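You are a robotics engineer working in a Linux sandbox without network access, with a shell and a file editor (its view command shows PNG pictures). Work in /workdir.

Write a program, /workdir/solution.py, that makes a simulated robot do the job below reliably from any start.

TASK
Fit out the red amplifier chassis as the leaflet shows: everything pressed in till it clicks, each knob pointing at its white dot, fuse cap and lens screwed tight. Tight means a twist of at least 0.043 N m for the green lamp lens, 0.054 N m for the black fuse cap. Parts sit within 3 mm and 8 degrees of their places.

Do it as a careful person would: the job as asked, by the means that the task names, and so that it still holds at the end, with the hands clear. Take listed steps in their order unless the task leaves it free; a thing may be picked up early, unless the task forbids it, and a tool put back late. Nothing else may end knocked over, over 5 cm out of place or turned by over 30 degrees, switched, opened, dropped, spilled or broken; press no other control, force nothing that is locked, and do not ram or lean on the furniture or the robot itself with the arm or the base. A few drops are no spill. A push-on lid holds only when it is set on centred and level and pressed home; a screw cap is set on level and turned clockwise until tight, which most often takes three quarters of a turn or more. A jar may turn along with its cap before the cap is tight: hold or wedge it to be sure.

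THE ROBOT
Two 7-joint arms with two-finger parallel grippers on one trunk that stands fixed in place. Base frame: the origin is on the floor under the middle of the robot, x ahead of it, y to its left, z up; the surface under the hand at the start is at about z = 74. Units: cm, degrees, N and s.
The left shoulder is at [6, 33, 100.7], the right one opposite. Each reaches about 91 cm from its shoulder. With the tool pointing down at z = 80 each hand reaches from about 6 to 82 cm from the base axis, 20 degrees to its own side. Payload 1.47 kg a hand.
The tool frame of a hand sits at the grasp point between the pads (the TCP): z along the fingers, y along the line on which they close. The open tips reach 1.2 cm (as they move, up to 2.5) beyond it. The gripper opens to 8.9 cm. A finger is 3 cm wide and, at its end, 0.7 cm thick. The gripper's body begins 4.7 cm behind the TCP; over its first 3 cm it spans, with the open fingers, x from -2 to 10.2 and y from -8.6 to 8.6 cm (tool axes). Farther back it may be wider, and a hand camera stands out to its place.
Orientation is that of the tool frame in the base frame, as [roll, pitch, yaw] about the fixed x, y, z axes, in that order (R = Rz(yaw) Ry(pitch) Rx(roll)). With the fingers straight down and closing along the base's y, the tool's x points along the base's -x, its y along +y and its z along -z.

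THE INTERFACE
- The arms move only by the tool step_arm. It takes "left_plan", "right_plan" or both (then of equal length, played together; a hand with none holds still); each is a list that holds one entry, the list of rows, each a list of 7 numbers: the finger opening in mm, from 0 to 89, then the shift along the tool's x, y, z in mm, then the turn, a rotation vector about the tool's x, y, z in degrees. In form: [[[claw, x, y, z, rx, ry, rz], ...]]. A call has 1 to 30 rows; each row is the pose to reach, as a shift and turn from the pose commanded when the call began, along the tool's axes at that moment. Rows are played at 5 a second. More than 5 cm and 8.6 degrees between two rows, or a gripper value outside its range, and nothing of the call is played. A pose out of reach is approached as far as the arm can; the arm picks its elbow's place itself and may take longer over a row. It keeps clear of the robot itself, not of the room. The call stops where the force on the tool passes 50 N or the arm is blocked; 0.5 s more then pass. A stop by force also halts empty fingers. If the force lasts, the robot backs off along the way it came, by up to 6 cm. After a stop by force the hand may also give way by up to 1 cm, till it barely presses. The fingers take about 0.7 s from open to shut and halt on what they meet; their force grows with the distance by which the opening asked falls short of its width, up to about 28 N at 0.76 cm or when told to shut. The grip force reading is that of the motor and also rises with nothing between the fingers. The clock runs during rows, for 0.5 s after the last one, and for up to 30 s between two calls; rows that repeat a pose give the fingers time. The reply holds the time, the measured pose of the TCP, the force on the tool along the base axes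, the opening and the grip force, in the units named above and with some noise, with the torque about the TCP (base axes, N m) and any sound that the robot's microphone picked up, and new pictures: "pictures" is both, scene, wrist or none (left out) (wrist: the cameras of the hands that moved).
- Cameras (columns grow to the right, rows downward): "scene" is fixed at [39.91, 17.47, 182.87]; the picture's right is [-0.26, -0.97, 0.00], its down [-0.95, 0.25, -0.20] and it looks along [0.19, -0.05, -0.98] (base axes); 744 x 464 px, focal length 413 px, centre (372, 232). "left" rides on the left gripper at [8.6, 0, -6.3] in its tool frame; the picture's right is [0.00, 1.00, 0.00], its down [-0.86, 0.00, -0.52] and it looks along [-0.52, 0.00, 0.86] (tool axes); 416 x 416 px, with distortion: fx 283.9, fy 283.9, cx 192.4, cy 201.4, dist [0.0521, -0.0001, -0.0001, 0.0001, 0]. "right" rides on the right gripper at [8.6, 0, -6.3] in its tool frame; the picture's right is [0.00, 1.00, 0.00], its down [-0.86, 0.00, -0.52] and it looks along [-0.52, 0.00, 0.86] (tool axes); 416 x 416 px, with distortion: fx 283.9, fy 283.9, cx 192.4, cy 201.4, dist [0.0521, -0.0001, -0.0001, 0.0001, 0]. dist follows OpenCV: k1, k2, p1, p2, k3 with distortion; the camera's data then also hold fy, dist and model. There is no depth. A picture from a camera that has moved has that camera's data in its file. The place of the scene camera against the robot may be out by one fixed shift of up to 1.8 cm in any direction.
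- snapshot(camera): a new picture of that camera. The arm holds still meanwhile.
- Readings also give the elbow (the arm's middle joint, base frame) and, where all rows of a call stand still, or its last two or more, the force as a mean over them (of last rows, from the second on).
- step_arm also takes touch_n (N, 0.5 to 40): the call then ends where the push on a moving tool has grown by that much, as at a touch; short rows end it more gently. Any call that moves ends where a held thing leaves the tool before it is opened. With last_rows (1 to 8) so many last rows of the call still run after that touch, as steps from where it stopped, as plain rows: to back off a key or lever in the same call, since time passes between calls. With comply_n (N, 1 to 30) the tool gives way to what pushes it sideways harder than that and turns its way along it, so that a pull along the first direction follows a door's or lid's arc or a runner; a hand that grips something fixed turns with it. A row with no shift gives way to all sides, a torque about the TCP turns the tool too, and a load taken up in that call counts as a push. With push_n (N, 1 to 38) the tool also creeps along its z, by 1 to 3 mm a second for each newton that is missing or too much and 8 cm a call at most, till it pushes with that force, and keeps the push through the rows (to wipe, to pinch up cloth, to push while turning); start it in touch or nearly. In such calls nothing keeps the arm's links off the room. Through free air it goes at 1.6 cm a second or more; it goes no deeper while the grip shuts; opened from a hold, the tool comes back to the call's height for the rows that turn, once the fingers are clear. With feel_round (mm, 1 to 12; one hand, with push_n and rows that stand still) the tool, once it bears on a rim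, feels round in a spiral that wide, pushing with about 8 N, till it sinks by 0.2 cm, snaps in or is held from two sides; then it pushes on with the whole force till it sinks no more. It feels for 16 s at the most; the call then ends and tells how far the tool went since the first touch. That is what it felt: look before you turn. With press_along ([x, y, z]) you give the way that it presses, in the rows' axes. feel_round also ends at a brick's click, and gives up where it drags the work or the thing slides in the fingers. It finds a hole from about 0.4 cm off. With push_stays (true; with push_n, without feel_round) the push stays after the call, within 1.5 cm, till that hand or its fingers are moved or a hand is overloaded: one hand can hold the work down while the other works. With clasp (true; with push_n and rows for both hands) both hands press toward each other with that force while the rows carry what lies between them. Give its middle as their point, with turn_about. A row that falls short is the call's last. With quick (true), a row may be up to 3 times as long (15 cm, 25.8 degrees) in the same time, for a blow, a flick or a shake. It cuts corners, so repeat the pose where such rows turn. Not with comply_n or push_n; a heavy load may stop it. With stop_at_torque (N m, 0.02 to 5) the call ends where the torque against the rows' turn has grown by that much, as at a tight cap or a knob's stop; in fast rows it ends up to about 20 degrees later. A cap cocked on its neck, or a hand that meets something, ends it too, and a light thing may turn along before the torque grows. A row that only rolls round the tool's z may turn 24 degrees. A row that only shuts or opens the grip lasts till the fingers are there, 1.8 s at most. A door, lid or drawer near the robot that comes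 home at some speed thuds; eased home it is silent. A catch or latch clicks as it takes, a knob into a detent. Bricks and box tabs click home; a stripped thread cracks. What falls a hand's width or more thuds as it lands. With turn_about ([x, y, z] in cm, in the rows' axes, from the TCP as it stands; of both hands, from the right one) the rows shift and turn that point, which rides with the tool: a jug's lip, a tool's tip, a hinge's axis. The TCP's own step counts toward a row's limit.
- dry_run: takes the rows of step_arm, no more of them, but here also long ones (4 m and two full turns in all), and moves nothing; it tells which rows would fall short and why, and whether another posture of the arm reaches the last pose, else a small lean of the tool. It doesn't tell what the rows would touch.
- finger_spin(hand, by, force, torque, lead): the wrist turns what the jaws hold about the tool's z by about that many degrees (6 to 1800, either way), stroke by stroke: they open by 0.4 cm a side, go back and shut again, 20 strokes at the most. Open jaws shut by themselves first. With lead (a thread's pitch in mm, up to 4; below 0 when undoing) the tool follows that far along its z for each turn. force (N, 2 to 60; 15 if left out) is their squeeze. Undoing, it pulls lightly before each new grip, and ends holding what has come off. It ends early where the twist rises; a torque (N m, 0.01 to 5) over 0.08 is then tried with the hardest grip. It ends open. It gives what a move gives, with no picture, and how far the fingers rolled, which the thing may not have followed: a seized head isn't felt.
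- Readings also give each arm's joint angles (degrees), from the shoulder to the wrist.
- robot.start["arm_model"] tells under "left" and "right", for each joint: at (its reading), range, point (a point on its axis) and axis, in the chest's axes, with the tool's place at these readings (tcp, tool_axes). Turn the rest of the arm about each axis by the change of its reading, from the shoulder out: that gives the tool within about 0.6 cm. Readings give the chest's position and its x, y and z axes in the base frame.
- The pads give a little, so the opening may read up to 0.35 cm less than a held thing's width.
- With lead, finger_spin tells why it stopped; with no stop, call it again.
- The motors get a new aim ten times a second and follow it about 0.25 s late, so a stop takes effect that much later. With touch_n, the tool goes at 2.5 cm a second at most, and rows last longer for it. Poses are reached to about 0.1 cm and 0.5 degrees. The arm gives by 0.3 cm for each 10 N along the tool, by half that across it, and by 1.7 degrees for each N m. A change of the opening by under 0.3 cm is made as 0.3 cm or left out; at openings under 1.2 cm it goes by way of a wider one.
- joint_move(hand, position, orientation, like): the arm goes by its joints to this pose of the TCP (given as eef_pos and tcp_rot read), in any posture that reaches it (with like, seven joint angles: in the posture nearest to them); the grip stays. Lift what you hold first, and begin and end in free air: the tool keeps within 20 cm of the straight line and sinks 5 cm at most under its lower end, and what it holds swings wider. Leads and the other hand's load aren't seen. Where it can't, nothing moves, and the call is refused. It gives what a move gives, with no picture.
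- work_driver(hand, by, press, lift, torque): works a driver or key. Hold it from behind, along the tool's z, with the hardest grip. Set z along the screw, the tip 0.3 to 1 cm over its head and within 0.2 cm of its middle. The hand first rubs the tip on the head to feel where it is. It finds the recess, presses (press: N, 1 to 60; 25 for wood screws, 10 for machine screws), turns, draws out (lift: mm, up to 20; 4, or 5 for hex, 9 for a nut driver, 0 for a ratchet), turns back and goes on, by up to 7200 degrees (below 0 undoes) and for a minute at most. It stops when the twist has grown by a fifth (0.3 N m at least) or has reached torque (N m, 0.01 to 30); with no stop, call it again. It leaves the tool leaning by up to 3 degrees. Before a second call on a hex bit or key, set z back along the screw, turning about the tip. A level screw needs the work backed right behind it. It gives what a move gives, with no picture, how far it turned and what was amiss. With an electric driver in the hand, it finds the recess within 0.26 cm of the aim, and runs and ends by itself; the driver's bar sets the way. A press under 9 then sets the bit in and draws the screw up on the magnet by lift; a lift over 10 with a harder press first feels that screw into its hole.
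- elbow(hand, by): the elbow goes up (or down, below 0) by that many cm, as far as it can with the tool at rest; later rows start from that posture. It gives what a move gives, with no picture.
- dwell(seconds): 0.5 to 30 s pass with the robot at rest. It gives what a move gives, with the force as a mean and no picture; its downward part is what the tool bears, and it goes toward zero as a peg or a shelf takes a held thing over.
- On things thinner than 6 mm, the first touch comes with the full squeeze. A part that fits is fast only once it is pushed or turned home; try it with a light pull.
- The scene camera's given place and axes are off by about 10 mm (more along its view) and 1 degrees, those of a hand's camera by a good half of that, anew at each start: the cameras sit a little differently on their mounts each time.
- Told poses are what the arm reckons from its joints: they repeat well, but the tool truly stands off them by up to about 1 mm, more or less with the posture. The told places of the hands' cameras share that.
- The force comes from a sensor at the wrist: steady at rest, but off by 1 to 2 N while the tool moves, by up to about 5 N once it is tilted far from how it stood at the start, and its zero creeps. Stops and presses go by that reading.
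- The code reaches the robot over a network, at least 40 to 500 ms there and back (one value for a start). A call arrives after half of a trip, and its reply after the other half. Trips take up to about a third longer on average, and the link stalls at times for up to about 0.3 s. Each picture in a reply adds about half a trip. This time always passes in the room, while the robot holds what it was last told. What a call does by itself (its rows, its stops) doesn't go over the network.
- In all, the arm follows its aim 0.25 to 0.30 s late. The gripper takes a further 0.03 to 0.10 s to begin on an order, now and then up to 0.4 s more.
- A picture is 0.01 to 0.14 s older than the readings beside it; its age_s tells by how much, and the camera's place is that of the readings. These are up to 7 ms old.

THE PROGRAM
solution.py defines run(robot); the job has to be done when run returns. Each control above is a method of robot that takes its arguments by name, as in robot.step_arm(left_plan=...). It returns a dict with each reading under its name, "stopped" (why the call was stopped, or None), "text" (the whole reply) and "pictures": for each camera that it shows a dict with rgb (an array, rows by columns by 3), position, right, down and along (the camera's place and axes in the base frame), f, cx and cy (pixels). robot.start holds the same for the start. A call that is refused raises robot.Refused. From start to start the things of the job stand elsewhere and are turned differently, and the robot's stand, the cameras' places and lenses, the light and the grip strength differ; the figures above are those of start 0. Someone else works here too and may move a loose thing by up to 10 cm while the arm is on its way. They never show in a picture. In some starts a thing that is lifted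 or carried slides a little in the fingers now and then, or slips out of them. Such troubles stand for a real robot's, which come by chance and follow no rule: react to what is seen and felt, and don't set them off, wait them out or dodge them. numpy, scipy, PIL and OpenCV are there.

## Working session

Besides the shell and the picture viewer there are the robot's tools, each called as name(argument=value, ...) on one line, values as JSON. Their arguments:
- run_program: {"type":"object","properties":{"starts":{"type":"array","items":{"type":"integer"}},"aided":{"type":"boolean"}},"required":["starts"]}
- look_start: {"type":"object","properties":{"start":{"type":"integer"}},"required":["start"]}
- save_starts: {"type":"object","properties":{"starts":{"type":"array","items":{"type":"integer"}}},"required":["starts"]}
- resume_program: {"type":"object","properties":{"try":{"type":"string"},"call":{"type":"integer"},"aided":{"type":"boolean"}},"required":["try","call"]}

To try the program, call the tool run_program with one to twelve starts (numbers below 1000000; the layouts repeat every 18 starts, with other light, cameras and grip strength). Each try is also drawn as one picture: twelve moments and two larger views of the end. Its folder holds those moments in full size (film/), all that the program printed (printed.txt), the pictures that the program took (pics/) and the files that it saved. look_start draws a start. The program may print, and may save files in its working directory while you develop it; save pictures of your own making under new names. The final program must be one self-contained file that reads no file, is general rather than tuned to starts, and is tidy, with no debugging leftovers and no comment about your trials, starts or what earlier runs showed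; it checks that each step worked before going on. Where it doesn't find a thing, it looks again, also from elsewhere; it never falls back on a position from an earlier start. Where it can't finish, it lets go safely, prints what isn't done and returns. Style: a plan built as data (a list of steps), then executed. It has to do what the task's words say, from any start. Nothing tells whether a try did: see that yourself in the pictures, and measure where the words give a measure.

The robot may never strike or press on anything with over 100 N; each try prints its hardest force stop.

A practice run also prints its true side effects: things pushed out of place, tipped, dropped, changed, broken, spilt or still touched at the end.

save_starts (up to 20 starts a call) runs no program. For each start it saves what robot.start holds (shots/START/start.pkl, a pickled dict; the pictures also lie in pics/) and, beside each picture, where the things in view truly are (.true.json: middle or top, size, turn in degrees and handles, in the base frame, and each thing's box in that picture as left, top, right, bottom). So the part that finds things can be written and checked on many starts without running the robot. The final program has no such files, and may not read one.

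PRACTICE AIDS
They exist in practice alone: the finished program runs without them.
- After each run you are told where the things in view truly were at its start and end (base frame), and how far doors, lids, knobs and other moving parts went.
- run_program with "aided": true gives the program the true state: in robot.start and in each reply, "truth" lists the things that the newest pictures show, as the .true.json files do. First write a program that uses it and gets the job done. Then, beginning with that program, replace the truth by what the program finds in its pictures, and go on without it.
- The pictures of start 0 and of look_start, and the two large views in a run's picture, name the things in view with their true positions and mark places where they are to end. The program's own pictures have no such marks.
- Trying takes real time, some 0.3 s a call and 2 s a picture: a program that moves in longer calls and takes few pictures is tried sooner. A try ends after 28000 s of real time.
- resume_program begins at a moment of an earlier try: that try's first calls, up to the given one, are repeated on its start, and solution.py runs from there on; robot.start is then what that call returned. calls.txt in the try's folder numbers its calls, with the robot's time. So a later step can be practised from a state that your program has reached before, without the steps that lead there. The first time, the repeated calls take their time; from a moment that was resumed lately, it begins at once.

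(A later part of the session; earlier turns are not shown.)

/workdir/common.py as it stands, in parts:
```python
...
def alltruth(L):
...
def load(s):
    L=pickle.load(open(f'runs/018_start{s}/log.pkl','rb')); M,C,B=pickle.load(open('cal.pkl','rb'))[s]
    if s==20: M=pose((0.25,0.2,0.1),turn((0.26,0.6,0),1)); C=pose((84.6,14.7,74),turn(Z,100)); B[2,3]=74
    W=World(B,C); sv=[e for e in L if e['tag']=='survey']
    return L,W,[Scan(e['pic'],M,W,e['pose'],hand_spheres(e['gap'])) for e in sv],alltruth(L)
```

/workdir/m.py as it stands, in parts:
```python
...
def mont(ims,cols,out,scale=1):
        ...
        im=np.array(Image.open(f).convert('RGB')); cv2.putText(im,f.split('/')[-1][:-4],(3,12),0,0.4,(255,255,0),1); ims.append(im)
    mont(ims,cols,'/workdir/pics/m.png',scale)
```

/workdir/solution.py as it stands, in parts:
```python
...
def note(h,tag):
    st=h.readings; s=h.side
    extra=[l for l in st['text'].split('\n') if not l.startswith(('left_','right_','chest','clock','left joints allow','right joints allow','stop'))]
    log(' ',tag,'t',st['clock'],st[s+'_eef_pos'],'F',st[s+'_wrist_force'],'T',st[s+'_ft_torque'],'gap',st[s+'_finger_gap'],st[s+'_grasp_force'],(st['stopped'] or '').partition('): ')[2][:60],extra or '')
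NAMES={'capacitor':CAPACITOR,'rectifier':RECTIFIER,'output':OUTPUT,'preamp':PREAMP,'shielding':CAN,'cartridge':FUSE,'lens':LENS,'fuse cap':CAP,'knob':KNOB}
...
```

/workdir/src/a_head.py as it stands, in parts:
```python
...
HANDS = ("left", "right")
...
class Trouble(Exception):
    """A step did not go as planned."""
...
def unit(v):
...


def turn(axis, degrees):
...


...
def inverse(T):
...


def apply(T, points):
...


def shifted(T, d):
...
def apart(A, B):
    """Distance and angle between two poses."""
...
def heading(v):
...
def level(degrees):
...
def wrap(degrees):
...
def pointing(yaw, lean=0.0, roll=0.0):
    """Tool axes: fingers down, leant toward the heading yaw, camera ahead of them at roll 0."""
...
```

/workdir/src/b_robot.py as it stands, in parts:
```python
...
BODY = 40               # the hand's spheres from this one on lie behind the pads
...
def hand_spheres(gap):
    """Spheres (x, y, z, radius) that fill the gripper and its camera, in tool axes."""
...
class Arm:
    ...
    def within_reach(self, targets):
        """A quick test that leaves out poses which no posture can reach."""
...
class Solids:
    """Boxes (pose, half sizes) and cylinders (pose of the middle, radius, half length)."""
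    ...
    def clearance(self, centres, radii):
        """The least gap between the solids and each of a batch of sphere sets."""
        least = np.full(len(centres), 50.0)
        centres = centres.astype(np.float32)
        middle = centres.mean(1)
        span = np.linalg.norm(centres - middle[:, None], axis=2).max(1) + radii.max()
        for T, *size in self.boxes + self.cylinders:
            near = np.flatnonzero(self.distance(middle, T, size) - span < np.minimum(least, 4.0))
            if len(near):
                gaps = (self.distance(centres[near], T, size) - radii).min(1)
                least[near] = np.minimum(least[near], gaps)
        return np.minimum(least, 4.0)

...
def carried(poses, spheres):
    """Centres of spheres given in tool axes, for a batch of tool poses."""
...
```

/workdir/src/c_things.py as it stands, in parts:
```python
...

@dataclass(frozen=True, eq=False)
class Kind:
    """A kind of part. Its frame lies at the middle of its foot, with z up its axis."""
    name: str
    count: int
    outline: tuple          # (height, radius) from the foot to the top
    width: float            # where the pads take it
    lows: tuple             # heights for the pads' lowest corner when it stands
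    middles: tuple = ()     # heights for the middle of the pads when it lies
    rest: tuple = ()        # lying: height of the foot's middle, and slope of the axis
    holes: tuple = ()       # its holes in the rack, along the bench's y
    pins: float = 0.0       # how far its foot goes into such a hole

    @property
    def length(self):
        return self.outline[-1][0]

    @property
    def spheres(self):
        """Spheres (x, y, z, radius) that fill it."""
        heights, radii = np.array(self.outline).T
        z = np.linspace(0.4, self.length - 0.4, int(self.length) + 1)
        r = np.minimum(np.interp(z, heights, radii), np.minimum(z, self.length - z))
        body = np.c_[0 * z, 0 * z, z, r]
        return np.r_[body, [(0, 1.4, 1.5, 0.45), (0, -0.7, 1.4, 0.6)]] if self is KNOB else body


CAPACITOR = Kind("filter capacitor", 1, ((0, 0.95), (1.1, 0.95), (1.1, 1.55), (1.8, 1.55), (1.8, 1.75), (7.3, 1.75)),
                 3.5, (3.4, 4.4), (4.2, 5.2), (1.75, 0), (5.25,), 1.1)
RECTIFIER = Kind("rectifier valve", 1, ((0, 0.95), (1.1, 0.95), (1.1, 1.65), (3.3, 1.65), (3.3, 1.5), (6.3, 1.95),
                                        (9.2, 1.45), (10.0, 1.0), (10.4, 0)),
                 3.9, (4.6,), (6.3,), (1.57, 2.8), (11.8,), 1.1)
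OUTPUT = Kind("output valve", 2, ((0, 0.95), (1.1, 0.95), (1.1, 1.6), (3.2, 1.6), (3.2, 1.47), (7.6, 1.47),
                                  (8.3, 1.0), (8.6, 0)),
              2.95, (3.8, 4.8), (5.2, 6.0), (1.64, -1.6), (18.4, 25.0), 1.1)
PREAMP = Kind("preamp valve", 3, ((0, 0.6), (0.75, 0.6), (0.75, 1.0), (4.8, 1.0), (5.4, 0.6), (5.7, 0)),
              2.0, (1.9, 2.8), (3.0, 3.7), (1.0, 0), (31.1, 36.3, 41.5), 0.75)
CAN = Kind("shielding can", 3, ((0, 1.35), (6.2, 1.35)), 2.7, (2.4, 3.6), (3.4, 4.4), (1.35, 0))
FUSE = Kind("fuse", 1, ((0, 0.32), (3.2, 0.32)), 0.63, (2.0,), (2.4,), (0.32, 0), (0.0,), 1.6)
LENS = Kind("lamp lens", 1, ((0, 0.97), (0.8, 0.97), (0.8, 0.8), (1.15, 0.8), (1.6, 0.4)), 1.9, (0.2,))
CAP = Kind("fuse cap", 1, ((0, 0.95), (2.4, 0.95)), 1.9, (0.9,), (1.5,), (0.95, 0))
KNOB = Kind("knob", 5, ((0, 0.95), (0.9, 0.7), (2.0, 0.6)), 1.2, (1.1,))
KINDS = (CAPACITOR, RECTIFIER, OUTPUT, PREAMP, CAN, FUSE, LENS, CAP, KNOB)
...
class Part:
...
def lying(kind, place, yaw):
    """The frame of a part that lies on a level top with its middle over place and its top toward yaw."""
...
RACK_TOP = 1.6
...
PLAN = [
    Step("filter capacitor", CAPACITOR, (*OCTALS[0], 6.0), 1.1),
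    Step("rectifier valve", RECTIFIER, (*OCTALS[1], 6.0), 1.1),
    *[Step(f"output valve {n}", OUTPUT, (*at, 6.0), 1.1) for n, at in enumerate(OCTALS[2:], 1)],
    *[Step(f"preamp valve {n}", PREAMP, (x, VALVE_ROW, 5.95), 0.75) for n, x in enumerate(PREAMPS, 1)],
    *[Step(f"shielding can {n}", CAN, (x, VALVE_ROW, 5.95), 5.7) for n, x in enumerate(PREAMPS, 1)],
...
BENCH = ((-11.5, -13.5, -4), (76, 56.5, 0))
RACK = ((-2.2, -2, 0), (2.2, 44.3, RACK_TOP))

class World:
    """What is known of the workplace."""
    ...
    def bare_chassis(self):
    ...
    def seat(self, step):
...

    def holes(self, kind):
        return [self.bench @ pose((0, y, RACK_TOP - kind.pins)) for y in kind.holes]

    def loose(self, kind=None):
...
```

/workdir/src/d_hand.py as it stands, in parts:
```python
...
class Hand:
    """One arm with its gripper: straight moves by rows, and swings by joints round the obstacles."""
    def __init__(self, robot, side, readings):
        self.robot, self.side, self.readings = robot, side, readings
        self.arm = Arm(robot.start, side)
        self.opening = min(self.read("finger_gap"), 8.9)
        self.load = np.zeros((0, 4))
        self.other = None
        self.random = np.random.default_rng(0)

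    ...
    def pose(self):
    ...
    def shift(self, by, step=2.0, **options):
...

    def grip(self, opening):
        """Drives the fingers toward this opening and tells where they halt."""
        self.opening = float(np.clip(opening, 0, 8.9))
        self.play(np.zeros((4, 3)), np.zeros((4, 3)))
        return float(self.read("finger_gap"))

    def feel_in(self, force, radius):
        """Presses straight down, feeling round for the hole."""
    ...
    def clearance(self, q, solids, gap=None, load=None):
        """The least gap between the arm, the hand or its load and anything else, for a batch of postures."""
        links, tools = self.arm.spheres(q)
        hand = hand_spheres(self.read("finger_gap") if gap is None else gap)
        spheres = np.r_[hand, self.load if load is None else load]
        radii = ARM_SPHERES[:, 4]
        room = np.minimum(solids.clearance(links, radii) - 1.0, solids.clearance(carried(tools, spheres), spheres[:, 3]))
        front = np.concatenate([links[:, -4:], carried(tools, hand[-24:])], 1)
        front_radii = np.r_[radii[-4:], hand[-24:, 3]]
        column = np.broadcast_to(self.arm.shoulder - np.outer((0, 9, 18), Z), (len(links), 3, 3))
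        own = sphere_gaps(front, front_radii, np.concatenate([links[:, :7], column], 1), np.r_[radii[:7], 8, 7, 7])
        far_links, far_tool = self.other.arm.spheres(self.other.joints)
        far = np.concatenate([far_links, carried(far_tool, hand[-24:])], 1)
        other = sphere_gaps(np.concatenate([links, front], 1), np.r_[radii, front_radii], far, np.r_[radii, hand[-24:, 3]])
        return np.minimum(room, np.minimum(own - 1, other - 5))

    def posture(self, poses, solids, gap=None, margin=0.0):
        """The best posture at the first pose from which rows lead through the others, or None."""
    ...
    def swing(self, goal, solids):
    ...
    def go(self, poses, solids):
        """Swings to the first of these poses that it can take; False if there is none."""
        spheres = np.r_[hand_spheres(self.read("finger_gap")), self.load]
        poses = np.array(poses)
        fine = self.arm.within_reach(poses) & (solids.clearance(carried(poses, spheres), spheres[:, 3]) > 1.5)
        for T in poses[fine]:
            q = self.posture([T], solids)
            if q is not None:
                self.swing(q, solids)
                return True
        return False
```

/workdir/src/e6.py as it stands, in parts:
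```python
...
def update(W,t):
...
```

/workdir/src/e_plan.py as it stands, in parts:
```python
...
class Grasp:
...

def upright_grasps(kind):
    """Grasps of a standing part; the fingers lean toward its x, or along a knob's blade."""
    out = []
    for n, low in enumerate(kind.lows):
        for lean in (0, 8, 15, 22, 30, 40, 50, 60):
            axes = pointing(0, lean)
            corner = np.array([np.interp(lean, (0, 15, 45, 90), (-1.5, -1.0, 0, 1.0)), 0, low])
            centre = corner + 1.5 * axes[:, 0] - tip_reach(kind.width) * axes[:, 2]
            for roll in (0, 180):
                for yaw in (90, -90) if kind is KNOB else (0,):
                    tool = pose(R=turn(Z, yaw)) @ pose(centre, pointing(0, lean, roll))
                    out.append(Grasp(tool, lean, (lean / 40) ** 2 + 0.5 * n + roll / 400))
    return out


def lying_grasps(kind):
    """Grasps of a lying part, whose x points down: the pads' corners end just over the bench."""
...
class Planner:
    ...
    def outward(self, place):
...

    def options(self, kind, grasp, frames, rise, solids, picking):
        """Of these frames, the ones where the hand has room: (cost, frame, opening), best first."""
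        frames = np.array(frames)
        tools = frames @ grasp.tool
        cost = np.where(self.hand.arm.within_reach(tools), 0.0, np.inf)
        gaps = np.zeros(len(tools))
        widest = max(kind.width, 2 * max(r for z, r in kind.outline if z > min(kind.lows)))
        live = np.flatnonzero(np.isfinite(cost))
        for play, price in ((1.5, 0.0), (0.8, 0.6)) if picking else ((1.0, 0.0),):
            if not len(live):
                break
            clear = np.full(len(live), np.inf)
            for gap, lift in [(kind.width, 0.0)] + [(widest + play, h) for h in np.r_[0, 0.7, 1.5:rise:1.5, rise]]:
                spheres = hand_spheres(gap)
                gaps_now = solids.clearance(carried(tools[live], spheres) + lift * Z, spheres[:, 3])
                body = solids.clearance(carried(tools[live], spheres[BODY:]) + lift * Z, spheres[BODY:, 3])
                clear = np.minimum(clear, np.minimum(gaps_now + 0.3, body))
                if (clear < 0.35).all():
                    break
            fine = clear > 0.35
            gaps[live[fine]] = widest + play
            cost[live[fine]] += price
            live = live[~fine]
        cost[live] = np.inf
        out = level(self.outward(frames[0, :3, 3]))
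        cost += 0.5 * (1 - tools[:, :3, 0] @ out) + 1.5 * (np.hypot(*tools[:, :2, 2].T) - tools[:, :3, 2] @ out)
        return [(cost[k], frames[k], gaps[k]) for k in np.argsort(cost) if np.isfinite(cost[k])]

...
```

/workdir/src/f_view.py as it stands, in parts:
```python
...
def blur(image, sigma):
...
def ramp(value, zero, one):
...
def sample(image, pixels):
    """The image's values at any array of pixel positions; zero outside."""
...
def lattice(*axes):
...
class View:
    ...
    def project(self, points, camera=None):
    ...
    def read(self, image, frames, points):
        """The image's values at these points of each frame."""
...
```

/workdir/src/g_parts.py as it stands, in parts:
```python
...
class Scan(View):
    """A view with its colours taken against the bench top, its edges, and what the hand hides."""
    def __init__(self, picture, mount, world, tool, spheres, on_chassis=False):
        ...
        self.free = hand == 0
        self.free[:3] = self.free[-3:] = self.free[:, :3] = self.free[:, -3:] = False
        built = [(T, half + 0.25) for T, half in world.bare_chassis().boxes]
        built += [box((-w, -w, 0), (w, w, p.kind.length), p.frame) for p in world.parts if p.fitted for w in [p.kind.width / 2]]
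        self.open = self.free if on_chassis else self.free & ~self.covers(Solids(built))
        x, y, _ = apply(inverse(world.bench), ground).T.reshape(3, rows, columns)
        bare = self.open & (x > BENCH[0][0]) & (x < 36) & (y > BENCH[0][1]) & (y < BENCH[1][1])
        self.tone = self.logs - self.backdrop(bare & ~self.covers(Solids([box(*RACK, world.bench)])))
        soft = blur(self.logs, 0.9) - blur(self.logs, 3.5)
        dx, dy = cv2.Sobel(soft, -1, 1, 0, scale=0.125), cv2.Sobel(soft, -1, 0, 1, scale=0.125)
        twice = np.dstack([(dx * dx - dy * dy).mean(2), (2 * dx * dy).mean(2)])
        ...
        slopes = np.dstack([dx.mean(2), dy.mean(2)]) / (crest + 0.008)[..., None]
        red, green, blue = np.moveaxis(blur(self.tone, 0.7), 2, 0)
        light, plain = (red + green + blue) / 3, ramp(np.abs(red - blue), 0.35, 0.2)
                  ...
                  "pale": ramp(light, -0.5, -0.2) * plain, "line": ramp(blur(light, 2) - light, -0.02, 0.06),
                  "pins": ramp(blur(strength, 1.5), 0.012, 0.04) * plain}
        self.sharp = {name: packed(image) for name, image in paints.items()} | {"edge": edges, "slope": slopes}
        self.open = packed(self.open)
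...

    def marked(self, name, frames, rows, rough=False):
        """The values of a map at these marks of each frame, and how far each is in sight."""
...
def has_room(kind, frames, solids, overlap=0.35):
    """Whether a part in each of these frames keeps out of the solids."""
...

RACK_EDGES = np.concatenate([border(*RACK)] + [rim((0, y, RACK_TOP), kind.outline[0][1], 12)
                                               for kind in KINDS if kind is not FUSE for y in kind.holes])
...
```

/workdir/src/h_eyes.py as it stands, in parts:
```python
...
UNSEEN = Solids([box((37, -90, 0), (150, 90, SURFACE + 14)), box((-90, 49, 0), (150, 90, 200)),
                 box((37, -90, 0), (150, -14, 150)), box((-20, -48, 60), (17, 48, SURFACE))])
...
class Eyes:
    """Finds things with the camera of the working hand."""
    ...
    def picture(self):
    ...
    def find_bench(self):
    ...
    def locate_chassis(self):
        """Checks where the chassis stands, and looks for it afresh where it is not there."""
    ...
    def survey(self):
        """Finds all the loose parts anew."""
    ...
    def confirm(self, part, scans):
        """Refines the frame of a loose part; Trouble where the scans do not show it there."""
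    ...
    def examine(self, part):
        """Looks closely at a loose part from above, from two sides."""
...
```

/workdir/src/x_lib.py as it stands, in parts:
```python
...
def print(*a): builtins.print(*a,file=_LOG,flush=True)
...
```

```bash
cd /workdir && python3 - <<'E'
s=open('src/c_things.py').read()
s=s.replace("RACK = ((-2.2, -2, 0), (2.2, 44.3, RACK_TOP))","RACK = ((-2.07, -1.68, 0), (2.07, 44.03, RACK_TOP))").replace("1.2, (1.1,))","1.2, (1.2,))")
s=s.replace('''    def holes(self''','''    def move_chassis(self, frame):
        for part in self.parts:
            if part.fitted:
                part.frame = frame @ inverse(self.chassis) @ part.frame
        self.chassis = frame

    def holes(self''')
s=s.replace("PREAMP = Kind(\"preamp valve\", 3, ((0, 0.6), (0.75, 0.6), (0.75, 1.0), (4.8, 1.0), (5.4, 0.6), (5.7, 0)),","PREAMP = Kind(\"preamp valve\", 3, ((0, 0.6), (0.75, 0.6), (0.75, 1.03), (4.7, 1.03), (5.7, 0)),")
open('src/c_things.py','w').write(s)
s=open('src/g_parts.py').read()
s=s.replace("kind.outline[0][1], 12)","kind.outline[0][1] + 0.11, 12)")
open('src/g_parts.py','w').write(s)

s=open('src/d_hand.py').read()
s=s.replace('''    @property
    def clicked(self):
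        heard = self.readings["text"].partition("heard:")[2]
        return "snap" in heard or "click" in heard

    def call(self, control, **arguments):
        self.readings.update(getattr(self.robot, control)(**arguments))
''','''    @property
    def gap(self):
        return float(self.read("finger_gap"))

    def call(self, control, **arguments):
        self.readings.update(getattr(self.robot, control)(**arguments))
        heard = self.readings["text"].partition("heard:")[2].partition("\\n")[0]
        self.clicked |= "snap" in heard or "click" in heard
        if heard: log('    heard', heard[:80])  #L
''')
s=s.replace('''        self.other = None
''','''        self.other, self.clicked = None, False
''')
s=s.replace('min(self.read("finger_gap"), 8.9)','min(self.gap, 8.9)').replace('return float(self.read("finger_gap"))\n\n    def feel_in','return self.gap\n\n    def feel_in').replace('hand_spheres(self.read("finger_gap") if gap is None else gap)','hand_spheres(self.gap if gap is None else gap)').replace('hand_spheres(self.read("finger_gap"))','hand_spheres(self.gap)')
s=s.replace('''    def grip(self''','''    def approach(self, target, step, touch):
        """Goes straight toward the target until it touches something; tells how far short it ends."""
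        short = np.inf
        for _ in range(4):
            before = short
            arrived = self.move(target, step, touch_n=touch)
            short = apart(self.pose, target)[0]
            if arrived or before - short < 0.15:
                break
        return short

    def grip(self''')
open('src/d_hand.py','w').write(s)

s=open('src/e_plan.py').read()
s=s.replace('''                    tool = pose(R=turn(Z, yaw)) @ pose(centre, pointing(0, lean, roll))''','''                    tool = pose(-0.4 * Y * (kind is KNOB), turn(Z, yaw)) @ pose(centre, pointing(0, lean, roll))''')
a=s.index('    def options(')
s=s[:a]+'''    def options(self, kind, grasp, goal, solids, plays):
        """Of the goal's frames, the ones where the hand has room: (cost, frame, opening), best first."""
        frames = np.array(goal.frames)
        tools = frames @ grasp.tool
        cost = np.where(self.hand.arm.within_reach(tools), 0.0, np.inf)
        gaps = np.zeros(len(tools))
        widest = max(kind.width, 2 * max(r for z, r in kind.outline if z > min(kind.lows)))
        live = np.flatnonzero(np.isfinite(cost))
        for n, play in enumerate(plays):
            stations = [(kind.width, 0, 0)] + [(widest + play, h, 0) for h in np.r_[0, 0.7, 1.5:goal.rise:1.5, goal.rise]]
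            stations += [(widest + play, 0, angle) for angle in range(10, goal.sweep + 1, 10)]
            fine = live
            for gap, lift, angle in stations:
                spheres = hand_spheres(gap)
                spheres[:BODY, 3] -= 0.3
                at = pose(lift * Z) @ frames[fine] @ pose(R=turn(Z, -angle)) @ grasp.tool
                fine = fine[solids.clearance(carried(at, spheres), spheres[:, 3]) > 0.35]
            gaps[fine] = widest + play
            cost[fine] += 0.6 * n
            live = np.setdiff1d(live, fine)
        cost[live] = np.inf
        out = level(self.outward(frames[0, :3, 3]))
        cost += 0.5 * (1 - tools[:, :3, 0] @ out) + 1.5 * (np.hypot(*tools[:, :2, 2].T) - tools[:, :3, 2] @ out)
        cost += goal.prices
        return [(cost[k], frames[k], gaps[k]) for k in np.argsort(cost) if np.isfinite(cost[k])]

    def visit(self, grasp, options, goal, solids):
        for _, frame, gap in options[:8]:
            tool = frame @ grasp.tool
            poses = [shifted(tool, h * Z) for h in np.linspace(goal.rise, -0.4, int(goal.rise / 2) + 2)]
            poses += [frame @ pose(R=turn(Z, -angle)) @ grasp.tool for angle in range(10, goal.sweep + 1, 10)]
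            q = self.hand.posture(poses, solids, gap)
            if q is not None:
                return Visit(frame, tool, goal, gap, q)
        return None

    def put(self, kind, grasp, goal, solids):
        return self.visit(grasp, self.options(kind, grasp, goal, solids, PUT_PLAYS), goal, solids) if goal.frames else None

    def grasps(self, kind, standing):
        """The grasps that keep the gripper's body off the part."""
        own = Part(kind, np.eye(4)).solids()
        body = hand_spheres(kind.width)[BODY:]
        grasps = upright_grasps(kind) if standing else lying_grasps(kind)
        clear = own.clearance(carried(np.array([g.tool for g in grasps]), body), body[:, 3])
        return [g for g, c in zip(grasps, clear) if c > 0.1]

    def transfer(self, part, goal, without=()):
        """The move that brings the part to one of the goal's frames, or None."""
        solids = self.world.solids((part, *without))
        source = Goal(self.turned(part.kind, part.frame), 6.0 if part.stands else 5.0)
        ranked = []
        for grasp in self.grasps(part.kind, part.stands) if goal.frames else ():
            picks = self.options(part.kind, grasp, source, solids, PICK_PLAYS)
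            puts = picks and self.options(part.kind, grasp, goal, solids, PUT_PLAYS)
            if puts:
                ranked.append((grasp.cost + picks[0][0] + puts[0][0], grasp, picks, puts))
        for _, grasp, picks, puts in sorted(ranked, key=lambda r: r[0]):
            pick = self.visit(grasp, picks, source, solids)
            put = pick and self.visit(grasp, puts, goal, solids)
            if put:
                return Move(part, grasp, pick, put)
        return None

    def seats(self, step):
        """The goals that stand for the step's seat; for a screwed part, one for each length of stroke."""
        frames = self.turned(step.kind, self.world.seat(step))
        return [Goal(frames, step.travel + 2.5, sweep, place="seat") for sweep in ((70, 40, 20) if step.torque else (0,))]

    def free_places(self, part, upright, away_from=None):
        """A goal of roomy places for a part: in the rack or on the bench top, where it is easily taken up again."""
        kind, world = part.kind, self.world
        solids = sum((p.solids() for p in world.parts if p is not part), world.bare_chassis())
        if upright and kind.holes:
            holes = np.array([hole for other in KINDS if other.pins == kind.pins for hole in world.holes(other)])
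            holes = holes[has_room(kind, holes, solids, -0.3) & (np.linalg.norm(holes[:, :3, 3] - part.frame[:3, 3], axis=1) > 1)]
            return Goal([frame for hole in holes for frame in self.turned(kind, hole)], kind.pins + 3, place="rack")
        places = apply(world.bench, lattice(np.arange(-7.5, 30, 1.5), np.arange(-8, 52, 1.5), [0]))
        reach = np.linalg.norm((places - self.hand.arm.shoulder)[:, :2], axis=1)
        places = places[(reach < 70) & (np.linalg.norm((places - (away_from or part).middle)[:, :2], axis=1) > (10 if away_from else 0))]
        frames = np.array([pose(p, turn(Z, self.outward(p) + a + 90)) if upright else lying(kind, p, self.outward(p) + a + 180)
                           for p in places for a in (0, -25, 25)])
        solids += Solids(world.room().boxes[1:])
        room = solids.clearance(carried(frames, kind.spheres), kind.spheres[:, 3])
        prices = 4 - room + np.abs(np.linalg.norm((frames[:, :3, 3] - self.hand.arm.shoulder)[:, :2], axis=1) - 56) / 20
        best = [k for k in np.argsort(prices)[:24] if room[k] > 0.8]
        turns = (0, 90, 180, 270) if upright else (0,)
        return Goal([frames[k] @ pose(R=turn(Z, a)) for k in best for a in turns], 3.5, prices=np.repeat(prices[best], len(turns)))

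    def next_move(self, step):
        """A move that seats a part for this step, else one that prepares for that."""
        parts = sorted(self.world.loose(step.kind), key=lambda part: not part.stands)
        wishes = [(part, lambda goal=goal: goal) for goal in self.seats(step) for part in parts]
        wishes += [(part, lambda p=part: self.free_places(p, True)) for part in parts if not part.stands]
        wishes += [(part, lambda p=part: self.free_places(p, p.stands)) for part in parts]
        for part in parts:
            near = sorted(self.world.loose(), key=lambda other: np.linalg.norm(other.middle - part.middle))[1:4]
            wishes += [(other, lambda o=other, p=part: self.free_places(o, o.stands, p)) for other in near]
        for part, goal in wishes:
            move = self.transfer(part, goal())
            if move:
                return move
        raise Trouble(f"no way to take the {step.kind.name}")
'''
a=s.index('@dataclass\nclass Visit'); b=s.index('def upright_grasps')
s=s[:a]+'''@dataclass
class Goal:
    """Frames of which a part is to take one: from rise above, and with room to be turned clockwise by sweep."""
    frames: list
    rise: float
    sweep: int = 0
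    prices: object = 0.0
    place: str = "bench"


@dataclass
class Visit:
    """From the posture q, the tool comes straight down to the pose tool, with the part at frame."""
    frame: np.ndarray
    tool: np.ndarray
    goal: Goal
    gap: float              # of the open fingers
    q: np.ndarray


@dataclass
class Move:
    part: Part
    grasp: Grasp
    pick: Visit
    put: Visit


PICK_PLAYS, PUT_PLAYS = (1.5, 0.8), (1.0,)     # by how much the fingers open wider than the part


'''+s[b:]
open('src/e_plan.py','w').write(s)
s=open('src/b_robot.py').read()
s=s.replace('''        least = np.full(len(centres), 50.0)
''','''        least = np.full(len(centres), 4.0)
''').replace("np.minimum(least, 4.0))\n","least)\n").replace("return np.minimum(least, 4.0)","return least")
open('src/b_robot.py','w').write(s)
E
cat > src/i_job.py <<'E'


# ---------------------------------------------------------------- the job

class Job:
    def __init__(self, robot):
        readings = dict(robot.start)
        self.hand, self.spare = (Hand(robot, side, readings) for side in HANDS)
        self.hand.other, self.spare.other = self.spare, self.hand
        self.eyes = Eyes(self.hand)
        self.world = self.planner = None
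        self.part = self.grasp = None       # what the hand holds, and how

    def prepare(self):
        self.hand.grip(8.9)
        self.spare.go([pose((22, -30, 108), pointing(20))], UNSEEN)
        self.world = self.eyes.find_bench()
        self.planner = Planner(self.hand, self.world)
        self.eyes.survey()

    @property
    def held_frame(self):
        return self.hand.pose @ inverse(self.grasp.tool)

    def holds(self):
        return abs(self.hand.gap - self.part.kind.width) < 0.35 and self.hand.read("grasp_force") > 8

    def take(self, move, scans):
        """Picks the part up, after a last look at it."""
        hand, part, pick = self.hand, move.part, move.pick
        hand.grip(pick.gap)
        hand.swing(pick.q, self.world.solids())
        planned = part.frame
        scan = self.eyes.scan()
        if scan.camera[2, 2] < -0.55:
            self.eyes.confirm(part, [scan])
            part.frame = planned
            self.eyes.confirm(part, scans + [scan])
        tool = part.frame @ inverse(planned) @ pick.tool
        hand.move(shifted(tool, pick.goal.rise * Z))
        short = hand.approach(shifted(tool, 1.5 * Z), 0.5, 5)
        short = hand.approach(tool, 0.25, 5) if short < 0.3 else np.inf
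        note(hand, f'down short {short:.2f}')  #L
        if short > 0.3:
            raise Trouble(f"the fingers met something beside the {part.kind.name}")
        hand.grip(part.kind.width - 1)
        note(hand, 'grip')  #L
        sag = inverse(tool) @ hand.pose
        self.part, self.grasp = part, Grasp(move.grasp.tool @ pose(sag[:3, 3] * (1, 0, 1)), move.grasp.lean, 0.0)
        if not self.holds():
            self.part = None
            raise Trouble(f"the {part.kind.name} is not between the pads")
        self.world.parts.remove(part)
        hand.load = np.c_[apply(inverse(self.grasp.tool), part.kind.spheres[:, :3]), part.kind.spheres[:, 3]]
        hand.shift(2 * Z, 0.6)
        hand.move(shifted(tool, pick.goal.rise * Z), 1.2)
        self.check_hold()

    def check_hold(self):
        if not self.holds():
            raise Trouble(f"the {self.part.kind.name} slipped from the fingers")

    def carry(self, put):
        self.hand.swing(put.q, self.world.solids())
        self.check_hold()

    def lower(self, put, travel):
        """Brings the held part down on its place until it bears; tells how high over that its foot is then."""
        hand, tool = self.hand, put.frame @ inverse(self.grasp.tool.copy()) @ np.eye(4)
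        tool = put.frame @ self.grasp.tool
        hand.move(shifted(tool, put.goal.rise * Z))
        self.eyes.picture(); log('  held', held(self))  #L
        if hand.approach(shifted(tool, (travel + 0.6) * Z), 0.3, 4) < 0.2:
            hand.approach(shifted(tool, -0.5 * Z), 0.15, 3)
        self.check_hold()
        note(hand, f'touch {self.held_frame[:3, 3] - put.frame[:3, 3]}')  #L
        return self.height(put)

    def height(self, put):
        return self.held_frame[2, 3] - put.frame[2, 3]

    def release(self, put, fitted=False):
        hand, part = self.hand, self.part
        hand.grip(put.gap)
        part.frame, part.fitted = put.frame, fitted
        self.world.parts.append(part)
        self.part, hand.load = None, np.zeros((0, 4))
        hand.shift(2 * Z, 0.7)
        hand.shift((put.goal.rise - 2) * Z, 1.5)
        self.eyes.picture(); log('  RESULT', result(self, part))  #L

    def set_down(self, put):
        """Puts the held part on the bench top or into the rack."""
        self.carry(put)
        sinks = self.part.kind.pins if put.goal.place == "rack" else 0.0
        height = self.lower(put, sinks)
        if sinks and height > 0.3:
            self.hand.feel_in(9, 0.5)
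            height = self.height(put)
            note(self.hand, f'rack {self.held_frame[:3, 3] - put.frame[:3, 3]}')  #L
        if height > 0.6:
            raise Trouble(f"the {self.part.kind.name} does not come down on its place")
        self.release(put)

    def fetch(self, step):
        """Takes up a part for this step in a grasp that can seat it, and tells how to come to the seat."""
        examined = {}
        for _ in range(12):
            move = self.planner.next_move(step)
            if move.part not in examined:
                examined[move.part] = self.eyes.examine(move.part)
                continue
            log('==', step.name, '|', move.part.kind.name, move.part.middle, 'stands', move.part.stands, 'lean', move.grasp.lean, '->', move.put.goal.place, move.put.frame[:3, 3], 'x', move.put.tool[:3, 0], 'gap', move.pick.gap, move.put.goal.sweep)  #L
            self.take(move, examined.pop(move.part))
            if move.put.goal.place == "seat":
                return move.put
            self.set_down(move.put)
        raise Trouble(f"no good grasp of the {step.kind.name}")

    def press_home(self, step, put):
        hand = self.hand
        hand.clicked = False
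        self.lower(put, step.travel)
        for _ in range(2):
            hand.feel_in(9 if step.kind is FUSE else 30, 0.45)
            note(hand, f'feel {self.held_frame[:3, 3] - put.frame[:3, 3]}')  #L
            if hand.clicked or self.height(put) < 0.2:
                return
        raise Trouble(f"the {step.name} does not go home")

    def screw_on(self, step, put):
        hand = self.hand
        self.lower(put, step.travel)
        hand.feel_in(8, 0.4)
        note(hand, f'feel {self.held_frame[:3, 3] - put.frame[:3, 3]}')  #L
        self.eyes.picture(); log('  held', held(self))  #L
        sweep = put.goal.sweep
        for stroke in range(int(1300 / sweep)):
            start = hand.pose
            pivot, up = apply(inverse(start), self.held_frame[:3, 3]), start[2, :3]
            angles = np.linspace(0, -sweep, min(30, sweep // 2) + 1)[1:]
            turned = hand.play(np.zeros((len(angles), 3)), np.outer(angles, up), turn_about=pivot.tolist(), stop_at_torque=0.09)
            note(hand, f'turn {apart(start, hand.pose)[1]:.0f} {self.height(put):.2f}')  #L
            if not turned:
                self.eyes.picture(); log('  held', held(self))  #L
                for _ in range(4):
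                    hand.play(np.zeros((3, 3)), np.outer((-1, -2, -2), up), turn_about=pivot.tolist())
                    hand.call("dwell", seconds=1); note(hand, f'more {apart(start, hand.pose)[1]:.0f}')  #L
                return
            hand.grip(put.gap)
            hand.move(pose(start[:3, 3], start[:3, :3]))
            hand.grip(step.kind.width - 1)

    def recover(self):
        """Empties the hand safely and looks over the bench anew."""
        hand = self.hand
        if self.part and not self.holds():
            self.part, hand.load = None, np.zeros((0, 4))
        if not self.part:
            hand.grip(hand.gap + 0.8)
        hand.shift(6 * Z, 1.0)
        if self.part:
            part, solids = self.part, self.world.solids()
            goals = (self.planner.free_places(part, upright) for upright in (True, False) if upright or part.kind.rest)
            put = next(filter(None, (self.planner.put(part.kind, self.grasp, goal, solids) for goal in goals)), None)
            if put is None:
                raise Trouble(f"no place to put the {part.kind.name} down")
            self.set_down(put)
        hand.grip(8.9)
        self.eyes.survey()

    def fit(self, step):
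        for attempt in range(3):
            try:
                if attempt:
                    self.recover()
                self.eyes.locate_chassis()
                put = self.fetch(step)
                self.carry(put)
                (self.screw_on if step.torque else self.press_home)(step, put)
                self.release(put, fitted=True)
                return
            except Trouble as trouble:
                log('TROUBLE', step.name, trouble); note(self.hand, 'then')  #L
                last = trouble
        raise last


def run(robot):
    job, done = Job(robot), 0
    try:
        job.prepare()
        for step in PLAN:
            job.fit(step)
            done += 1
    except Trouble as trouble:
        print(f"Stopped: {trouble}. Not done: {', '.join(step.name for step in PLAN[done:])}.")
    finally:  #L
        dump()  #L
E
cat > src/x_log.py <<'E'

import pickle, builtins, time, json
_LOG=open('log.txt','w'); PICS=[]; TRUTH=[[]]; T0=time.time()
def log(*a): builtins.print(*a,file=_LOG,flush=True)
np.set_printoptions(precision=2,suppress=True,linewidth=170)
def note(h,tag):
    st=h.readings; s=h.side
    log(' ',tag,'t',st['clock'],st[s+'_eef_pos'],'F',st[s+'_wrist_force'],'T',st[s+'_ft_torque'],'gap',st[s+'_finger_gap'],st[s+'_grasp_force'],(st['stopped'] or '').partition('): ')[2][:50])
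NAMES={'capacitor':CAPACITOR,'rectifier':RECTIFIER,'output':OUTPUT,'preamp':PREAMP,'shielding':CAN,'cartridge':FUSE,'lens':LENS,'fuse cap':CAP,'knob':KNOB}
def kindof(x): return next((v for n,v in NAMES.items() if n in x['name']),None)
def keep(eyes):
    h=eyes.hand; r=h.readings; t=r.get('truth') or []
    TRUTH[0]=t+[o for o in TRUTH[0] if not any(o['name']==x['name'] and (np.linalg.norm(np.subtract(o['centre'],x['centre']))<1 or 'chassis' in x['name']) for x in t)]
    p=dict(r['pictures'][h.side]); w=eyes.world; log(f'      #{len(PICS)}') if 0 else 0
    PICS.append(dict(pic={k:v for k,v in p.items() if k!='rgb'},truth=t,pose=h.pose,gap=h.gap,mount=eyes.mount,t=r['clock'],load=h.load,
                     world=w and (w.bench,w.chassis,[(KINDS.index(q.kind),q.frame,q.fitted) for q in w.parts]),png=cv2.imencode('.png',np.asarray(p['rgb']))[1]))
def near(kind,c):
    return min([x for x in TRUTH[0] if kindof(x) is kind],key=lambda x:np.linalg.norm(c-x['centre']),default=None)
def off(p):
    c=p.middle+(0.28*p.frame[:3,1] if p.kind is KNOB else 0); x=near(p.kind,c)
    return f"#{len(PICS)-1} err {c-x['centre'] if x else ''}"
def choff(w):
    x=next((x for x in TRUTH[0] if 'chassis' in x['name']),None)
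    return f"err {w.chassis[:2,3]-x['centre'][:2]} {wrap(heading(w.chassis[:3,0])-x['yaw']):.1f}" if x else ''
def held(job):
    p=Part(job.part.kind,job.held_frame); x=near(p.kind,p.middle); return off(p)+(f" tilt {x['tilt']}" if x else '')
def result(job,p):
    x=near(p.kind,p.middle); return off(p)+(f" tilt {x['tilt']} yaw {wrap(x['yaw']-heading(job.world.chassis[:3,0])):.0f}" if x else '')+f" real {time.time()-T0:.0f}s"
def dump(): pickle.dump(PICS,open('log.pkl','wb'))
E
cat > mk.sh <<'E'
cd /workdir; F="src/a_head.py src/b_robot.py src/c_things.py src/d_hand.py src/f_view.py src/g_parts.py src/h_eyes.py src/e_plan.py src/i_job.py"
if [ "$1" = final ]; then cat $F | grep -v '#L$' > solution.py; else cat $F src/x_log.py $(for f in "$@"; do echo src/$f.py; done) > solution.py; fi; python3 -m py_compile solution.py && rm -rf __pycache__
E
sed -i 's/        hand, tool = self.hand, put.frame @ inverse(self.grasp.tool.copy()) @ np.eye(4)/        hand, tool = self.hand, put.frame @ self.grasp.tool/; /^        tool = put.frame @ self.grasp.tool$/d' src/i_job.py; sh mk.sh; wc -l solution.py
```

```text
1651 solution.py
```

run_program(starts=[18], aided=true)

```text
start 18: the program ran to its end; ended at 416 s after 333 calls; force stops 0; side effects: none; picture: runs/019_start18/film.png
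truly, at the start (base frame, cm): red amplifier chassis middle [75.2, 15.7, 79.5], turned -95.0 degrees; white cartridge fuse middle [52.5, -8.0, 75.6], turned -90.0 degrees; small preamp valve middle [63.6, 14.7, 75.0], turned -90.0 degrees; silver shielding can middle [50.0, 42.4, 75.3], turned 128.0 degrees; small preamp valve middle [44.4, 27.0, 75.0], turned -178.0 degrees; silver shielding can middle [42.4, 21.0, 75.3], turned -83.0 degrees; small preamp valve middle [45.4, 44.9, 75.0], turned -167.0 degrees; silver shielding can middle [57.3, 39.9, 75.3], turned 111.0 degrees; black-based output valve middle [52.5, 17.0, 78.8], turned -90.0 degrees; black-based output valve middle [46.9, -8.9, 75.5], turned 138.0 degrees; tan-based rectifier valve middle [60.1, -15.2, 75.8], turned -113.0 degrees; blue filter capacitor middle [52.5, -2.8, 78.1], turned -90.0 degrees; cream pointer knob middle [46.8, 22.4, 75.0], turned -161.0 degrees; cream pointer knob middle [45.8, 14.8, 75.0], turned -97.0 degrees; cream pointer knob middle [45.0, 10.2, 75.0], turned -77.0 degrees; cream pointer knob middle [45.1, 5.4, 75.0], turned -72.0 degrees
truly, at the end (base frame, cm): red amplifier chassis middle [75.2, 15.7, 79.5], turned -95.0 degrees; white cartridge fuse middle [52.5, -8.0, 75.6], turned -90.0 degrees; small preamp valve middle [63.6, 14.7, 75.0], turned -90.0 degrees; silver shielding can middle [50.0, 42.4, 75.3], turned 128.0 degrees; small preamp valve middle [44.4, 27.0, 75.0], turned -178.0 degrees; silver shielding can middle [42.4, 21.0, 75.3], turned -83.0 degrees; small preamp valve middle [45.4, 44.9, 75.0], turned -167.0 degrees; silver shielding can middle [57.3, 39.9, 75.3], turned 111.0 degrees; black-based output valve middle [52.5, 17.0, 78.8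], turned -90.0 degrees; black-based output valve middle [46.9, -8.9, 75.5], turned 138.0 degrees; tan-based rectifier valve middle [60.1, -15.2, 75.8], turned -113.0 degrees; blue filter capacitor middle [52.5, -2.8, 78.1], turned -90.0 degrees; cream pointer knob middle [46.8, 22.4, 75.0], turned -161.0 degrees; cream pointer knob middle [45.8, 14.8, 75.0], turned -97.0 degrees; cream pointer knob middle [45.0, 10.2, 75.0], turned -77.0 degrees; cream pointer knob middle [45.1, 5.4, 75.0], turned -72.0 degrees
Stopped: the filter capacitor is not where it was. Not done: filter capacitor, rectifier valve, output valve 1, output valve 2, preamp valve 1, preamp valve 2, preamp valve 3, shielding can 1, shielding can 2, shielding can 3, fuse, lamp lens, fuse cap, knob 1, knob 2, knob 3, knob 4, knob 5.
```

```bash
cd /workdir && head -34 runs/019_start18/log.txt | cut -c1-170; cat > lg.py <<'E'
import sys,pickle
from m import *
L=pickle.load(open(sys.argv[1]+'/log.pkl','rb')); cols=int(sys.argv[2]); sc=float(sys.argv[3])
idx=eval(sys.argv[4]) if len(sys.argv)>4 else range(len(L))
ims=[]
for i in idx:
    im=cv2.imdecode(L[i]['png'],1); cv2.putText(im,f"{i} t{L[i]['t']}",(3,12),0,0.4,(255,255,0),1); ims.append(im)
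mont(ims,cols,'/workdir/pics/m.png',sc); print(len(L))
E
python3 lg.py runs/019_start18 4 0.8 '[29,30,31,32]'
```

```text
overview 0.87 0.8
mount [-0.43  0.38 -0.54] [ 0.07 -0.43 -0.11] chassis [75.12 15.71 74.11] -95.16 err [-0.08  0.01] -0.2
bench [52.48 -8.06 74.11] -0.11
   found fuse 1.16 [52.48 -8.1  75.71] True 90 #24 err [-0.02 -0.1   0.11]
   found shielding can 1.15 [42.43 21.   75.46] False 97 #24 err [ 0.03 -0.    0.16]
   found output valve 1.08 [52.52 16.96 78.91] True 90 #24 err [ 0.02 -0.04  0.11]
   found fuse cap 1.08 [ 45.67 -18.73  75.31] True 90 #24 err 
   found shielding can 1.07 [50.05 42.44 75.46] False 128 #24 err [0.05 0.04 0.16]
   found knob 1.06 [44.09 -0.2  75.11] True 60 #24 err [-0.87 -5.36  0.11]
   found shielding can 1.06 [57.33 39.93 75.46] False 111 #24 err [0.03 0.03 0.16]
   found rectifier valve 1.03 [ 60.07 -15.18  75.94] False 143 #24 err [-0.03  0.02  0.14]
   found knob 1.03 [44.79 10.13 75.11] True 13 #24 err [ 0.06 -0.    0.11]
   found knob 1.02 [46.78 22.67 75.11] True -71 #24 err [0.07 0.01 0.11]
   found knob 1.02 [44.84  5.23 75.11] True 18 #24 err [ 0.01 -0.08  0.11]
   found output valve 1.02 [46.83 -9.05 75.63] False 53 #24 err [-0.07 -0.15  0.13]
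   found knob 1.0 [45.58 14.79 75.11] True -7 #24 err [ 0.06 -0.04  0.11]
   found preamp valve 1.0 [45.5  44.93 75.11] False -169 #24 err [0.1  0.03 0.11]
   found lamp lens 0.99 [ 49.96 -16.3   74.91] True 90 #24 err 
   found preamp valve 0.99 [63.62 14.7  75.11] False -89 #24 err [ 0.02 -0.    0.11]
   found filter capacitor 0.98 [52.49 -2.87 78.26] True 90 #24 err [-0.01 -0.07  0.16]
   found preamp valve 0.97 [44.42 26.95 75.11] False -178 #24 err [ 0.02 -0.05  0.11]
   can ends 0.74
   can ends -0.58
   can ends -0.56
  chassis [ 0.04 -0.02] 0.01 err [-0.08  0.01] -0.2
  confirm 0.69 [ 0.18 -0.32] 0.0 #32 err [ 0.17 -0.39  0.16]
TROUBLE filter capacitor the filter capacitor is not where it was
  then t 189.8 [49.7, -0.62, 89.59] F [-0.4, 0.4, -0.1] T [-0.05, -0.04, 0.0] gap 8.88 0.1 
   found shielding can 1.16 [42.43 21.   75.46] False 97 #47 err [ 0.03 -0.    0.16]
   found fuse 1.16 [52.46 -8.1  75.71] True 90 #47 err [-0.04 -0.1   0.11]
   found output valve 1.06 [52.5  16.9  78.91] True 90 #47 err [ 0.   -0.1   0.11]
   found shielding can 1.06 [57.33 39.93 75.46] False 111 #47 err [0.03 0.03 0.16]
   found shielding can 1.06 [50.05 42.46 75.46] False 128 #47 err [0.05 0.06 0.16]
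   found fuse cap 1.05 [ 45.67 -18.71  75.31] True 90 #47 err 
79
```

View /workdir/pics/m.png

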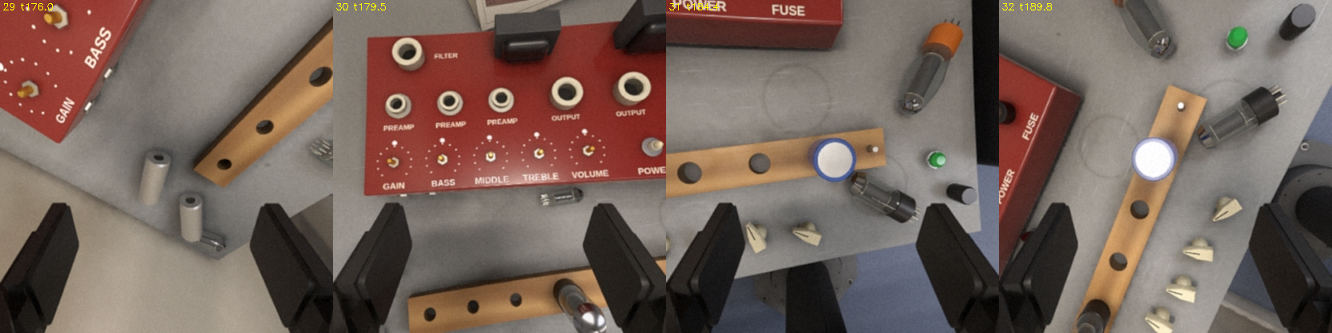

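```bash
cd /workdir && cat >> common.py <<'E'
def loadrun(run):
    return pickle.load(open(glob.glob(f'/workdir/runs/{run}')[0]+'/log.pkl','rb'))
def scanof(e,on=False):
    W=World(*e['world'][:2]); W.parts=[Part(KINDS[k],f,ft) for k,f,ft in e['world'][2]]
    return Scan(dict(e['pic'],rgb=cv2.imdecode(e['png'],1)),e['mount'],W,e['pose'],np.r_[hand_spheres(e['gap']),e['load']],on),W
E
cat > v8.py <<'E'
from common import *
acc={}
R=pickle.load(open('det.pkl','rb'))
for s in (18,19,21,24,26,27):
    L,W,V,T=load(s)
    for o in R:
        k=KINDS[o[1]]
        if o[0]==s and o[2]=='take' and o[5][2,2]>.8 and k is not KNOB:
            F=o[5]; vs=[v for v in V if unit(v.camera[:3,3]-F[:3,3])[2]>0.85 and sample(v.open,v.project(apply(F,[(0,0,k.length)])))[0]>.9]
            if not vs: continue
            g=lattice(np.arange(0,k.length+.3,0.1),np.arange(0.2,2.2,0.05)); rows=np.concatenate([rim((0,0,z),r) for z,r in g])
            acc.setdefault(k,[]).append(np.mean([v.marked('edge',F[None],rows)[0].reshape(-1,40,16).mean(2) for v in vs],0))
for k,a in acc.items():
    A=np.mean(a,0); pk=np.argwhere((A==ndimage.maximum_filter(A,(9,5)))&(A>0.25))
    print(k.name,len(a),*[f'(z{i*.1:.1f} r{.2+j*.05:.2f}: {A[i,j]:.2f})' for i,j in pk])
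E
python3 v8.py
```

```text
fuse 6 (z1.5 r0.40: 0.29) (z3.2 r0.30: 0.70) (z3.2 r0.60: 0.26)
filter capacitor 3 (z1.8 r1.70: 0.30) (z7.2 r1.75: 0.48) (z7.3 r1.15: 0.48) (z7.3 r1.40: 0.48)
output valve 10 (z1.4 r1.60: 0.34) (z2.8 r1.40: 0.28) (z6.6 r1.75: 0.26) (z7.5 r1.45: 0.37) (z8.4 r1.10: 0.32)
fuse cap 6 (z0.2 r1.35: 0.36) (z0.9 r1.40: 0.39) (z1.9 r1.10: 0.51) (z1.9 r1.40: 0.40) (z2.0 r0.80: 0.58)
lamp lens 6 (z0.7 r0.95: 0.49) (z1.5 r0.60: 0.40)
rectifier valve 3 (z3.3 r1.60: 0.26) (z4.0 r1.25: 0.28) (z4.0 r1.55: 0.26) (z4.3 r1.00: 0.30) (z7.2 r2.05: 0.27) (z9.8 r1.25: 0.29)
preamp valve 1 (z0.9 r1.00: 0.35) (z2.4 r0.80: 0.29) (z3.2 r1.50: 0.31) (z3.7 r1.00: 0.35) (z3.7 r1.25: 0.35) (z4.7 r1.00: 0.55) (z4.7 r1.25: 0.46) (z4.8 r0.70: 0.42) (z5.8 r0.65: 0.26)
shielding can 2 (z5.3 r1.15: 0.33) (z6.2 r0.30: 0.62) (z6.2 r0.55: 0.71) (z6.2 r0.80: 0.63) (z6.2 r1.30: 0.62) (z6.2 r1.55: 0.40)
```

```bash
cd /workdir && python3 - <<'E'
s=open('src/g_parts.py').read()
a=s.index("        soft = blur(self.logs, 0.9)"); b=s.index("        red, green, blue = np.moveaxis(blur(self.tone")
s=s[:a]+'''        fine, broad = (np.array([cv2.Sobel(blur(self.logs, sigma), -1, 1 - n, n, scale=0.125) for n in (0, 1)]) for sigma in (0.9, 3.5))
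        steep, gentle = (np.sqrt((gradient ** 2).sum(0).mean(2)) + 1e-6 for gradient in (fine, broad))
        strength = np.maximum(steep - gentle, 0)
        dx, dy = fine * (strength / steep)[..., None]
        crest = cv2.dilate(strength, np.ones((3, 3), np.uint8))
        edges = np.dstack([(dx * dx - dy * dy).mean(2), (2 * dx * dy).mean(2)]) / (crest ** 2 + 0.011 ** 2)[..., None]
        slopes = np.dstack([dx.mean(2), dy.mean(2)]) / (crest + 0.008)[..., None]
'''+s[b:]
s=s.replace("ramp(blur(strength, 1.5), 0.012, 0.04)","ramp(blur(strength, 1.5), 0.008, 0.03)")
open('src/g_parts.py','w').write(s)
E
python3 v8.py; python3 - <<'E'
from common import *
L=pickle.load(open('runs/018_start19/log.pkl','rb'))
print([(x['name'],x['size'],x['foot_top_z']) for x in alltruth(L) if kindof(x) in (CAP,LENS)])
E
```

```text
fuse 6 (z1.5 r0.40: 0.31) (z3.2 r0.30: 0.70)
filter capacitor 3 (z1.6 r1.70: 0.28) (z7.2 r1.70: 0.42) (z7.3 r1.40: 0.45)
output valve 10 (z1.3 r1.60: 0.34) (z2.9 r1.40: 0.26) (z7.5 r1.45: 0.35) (z7.7 r0.35: 0.25) (z8.4 r1.10: 0.29)
fuse cap 6 (z0.1 r1.00: 0.33) (z1.9 r1.10: 0.51) (z2.4 r0.90: 0.51)
lamp lens 6 (z0.7 r0.95: 0.41)
rectifier valve 3
preamp valve 1 (z1.1 r1.05: 0.37) (z3.6 r1.05: 0.27) (z4.7 r0.70: 0.37) (z4.7 r1.00: 0.56)
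shielding can 2 (z6.2 r0.55: 0.72) (z6.2 r1.30: 0.63)
[('green lamp lens', [2.1, 2.1, 1.7], [74.0, 75.7]), ('black fuse cap', [2.1, 2.1, 2.4], [74.0, 76.4])]
```

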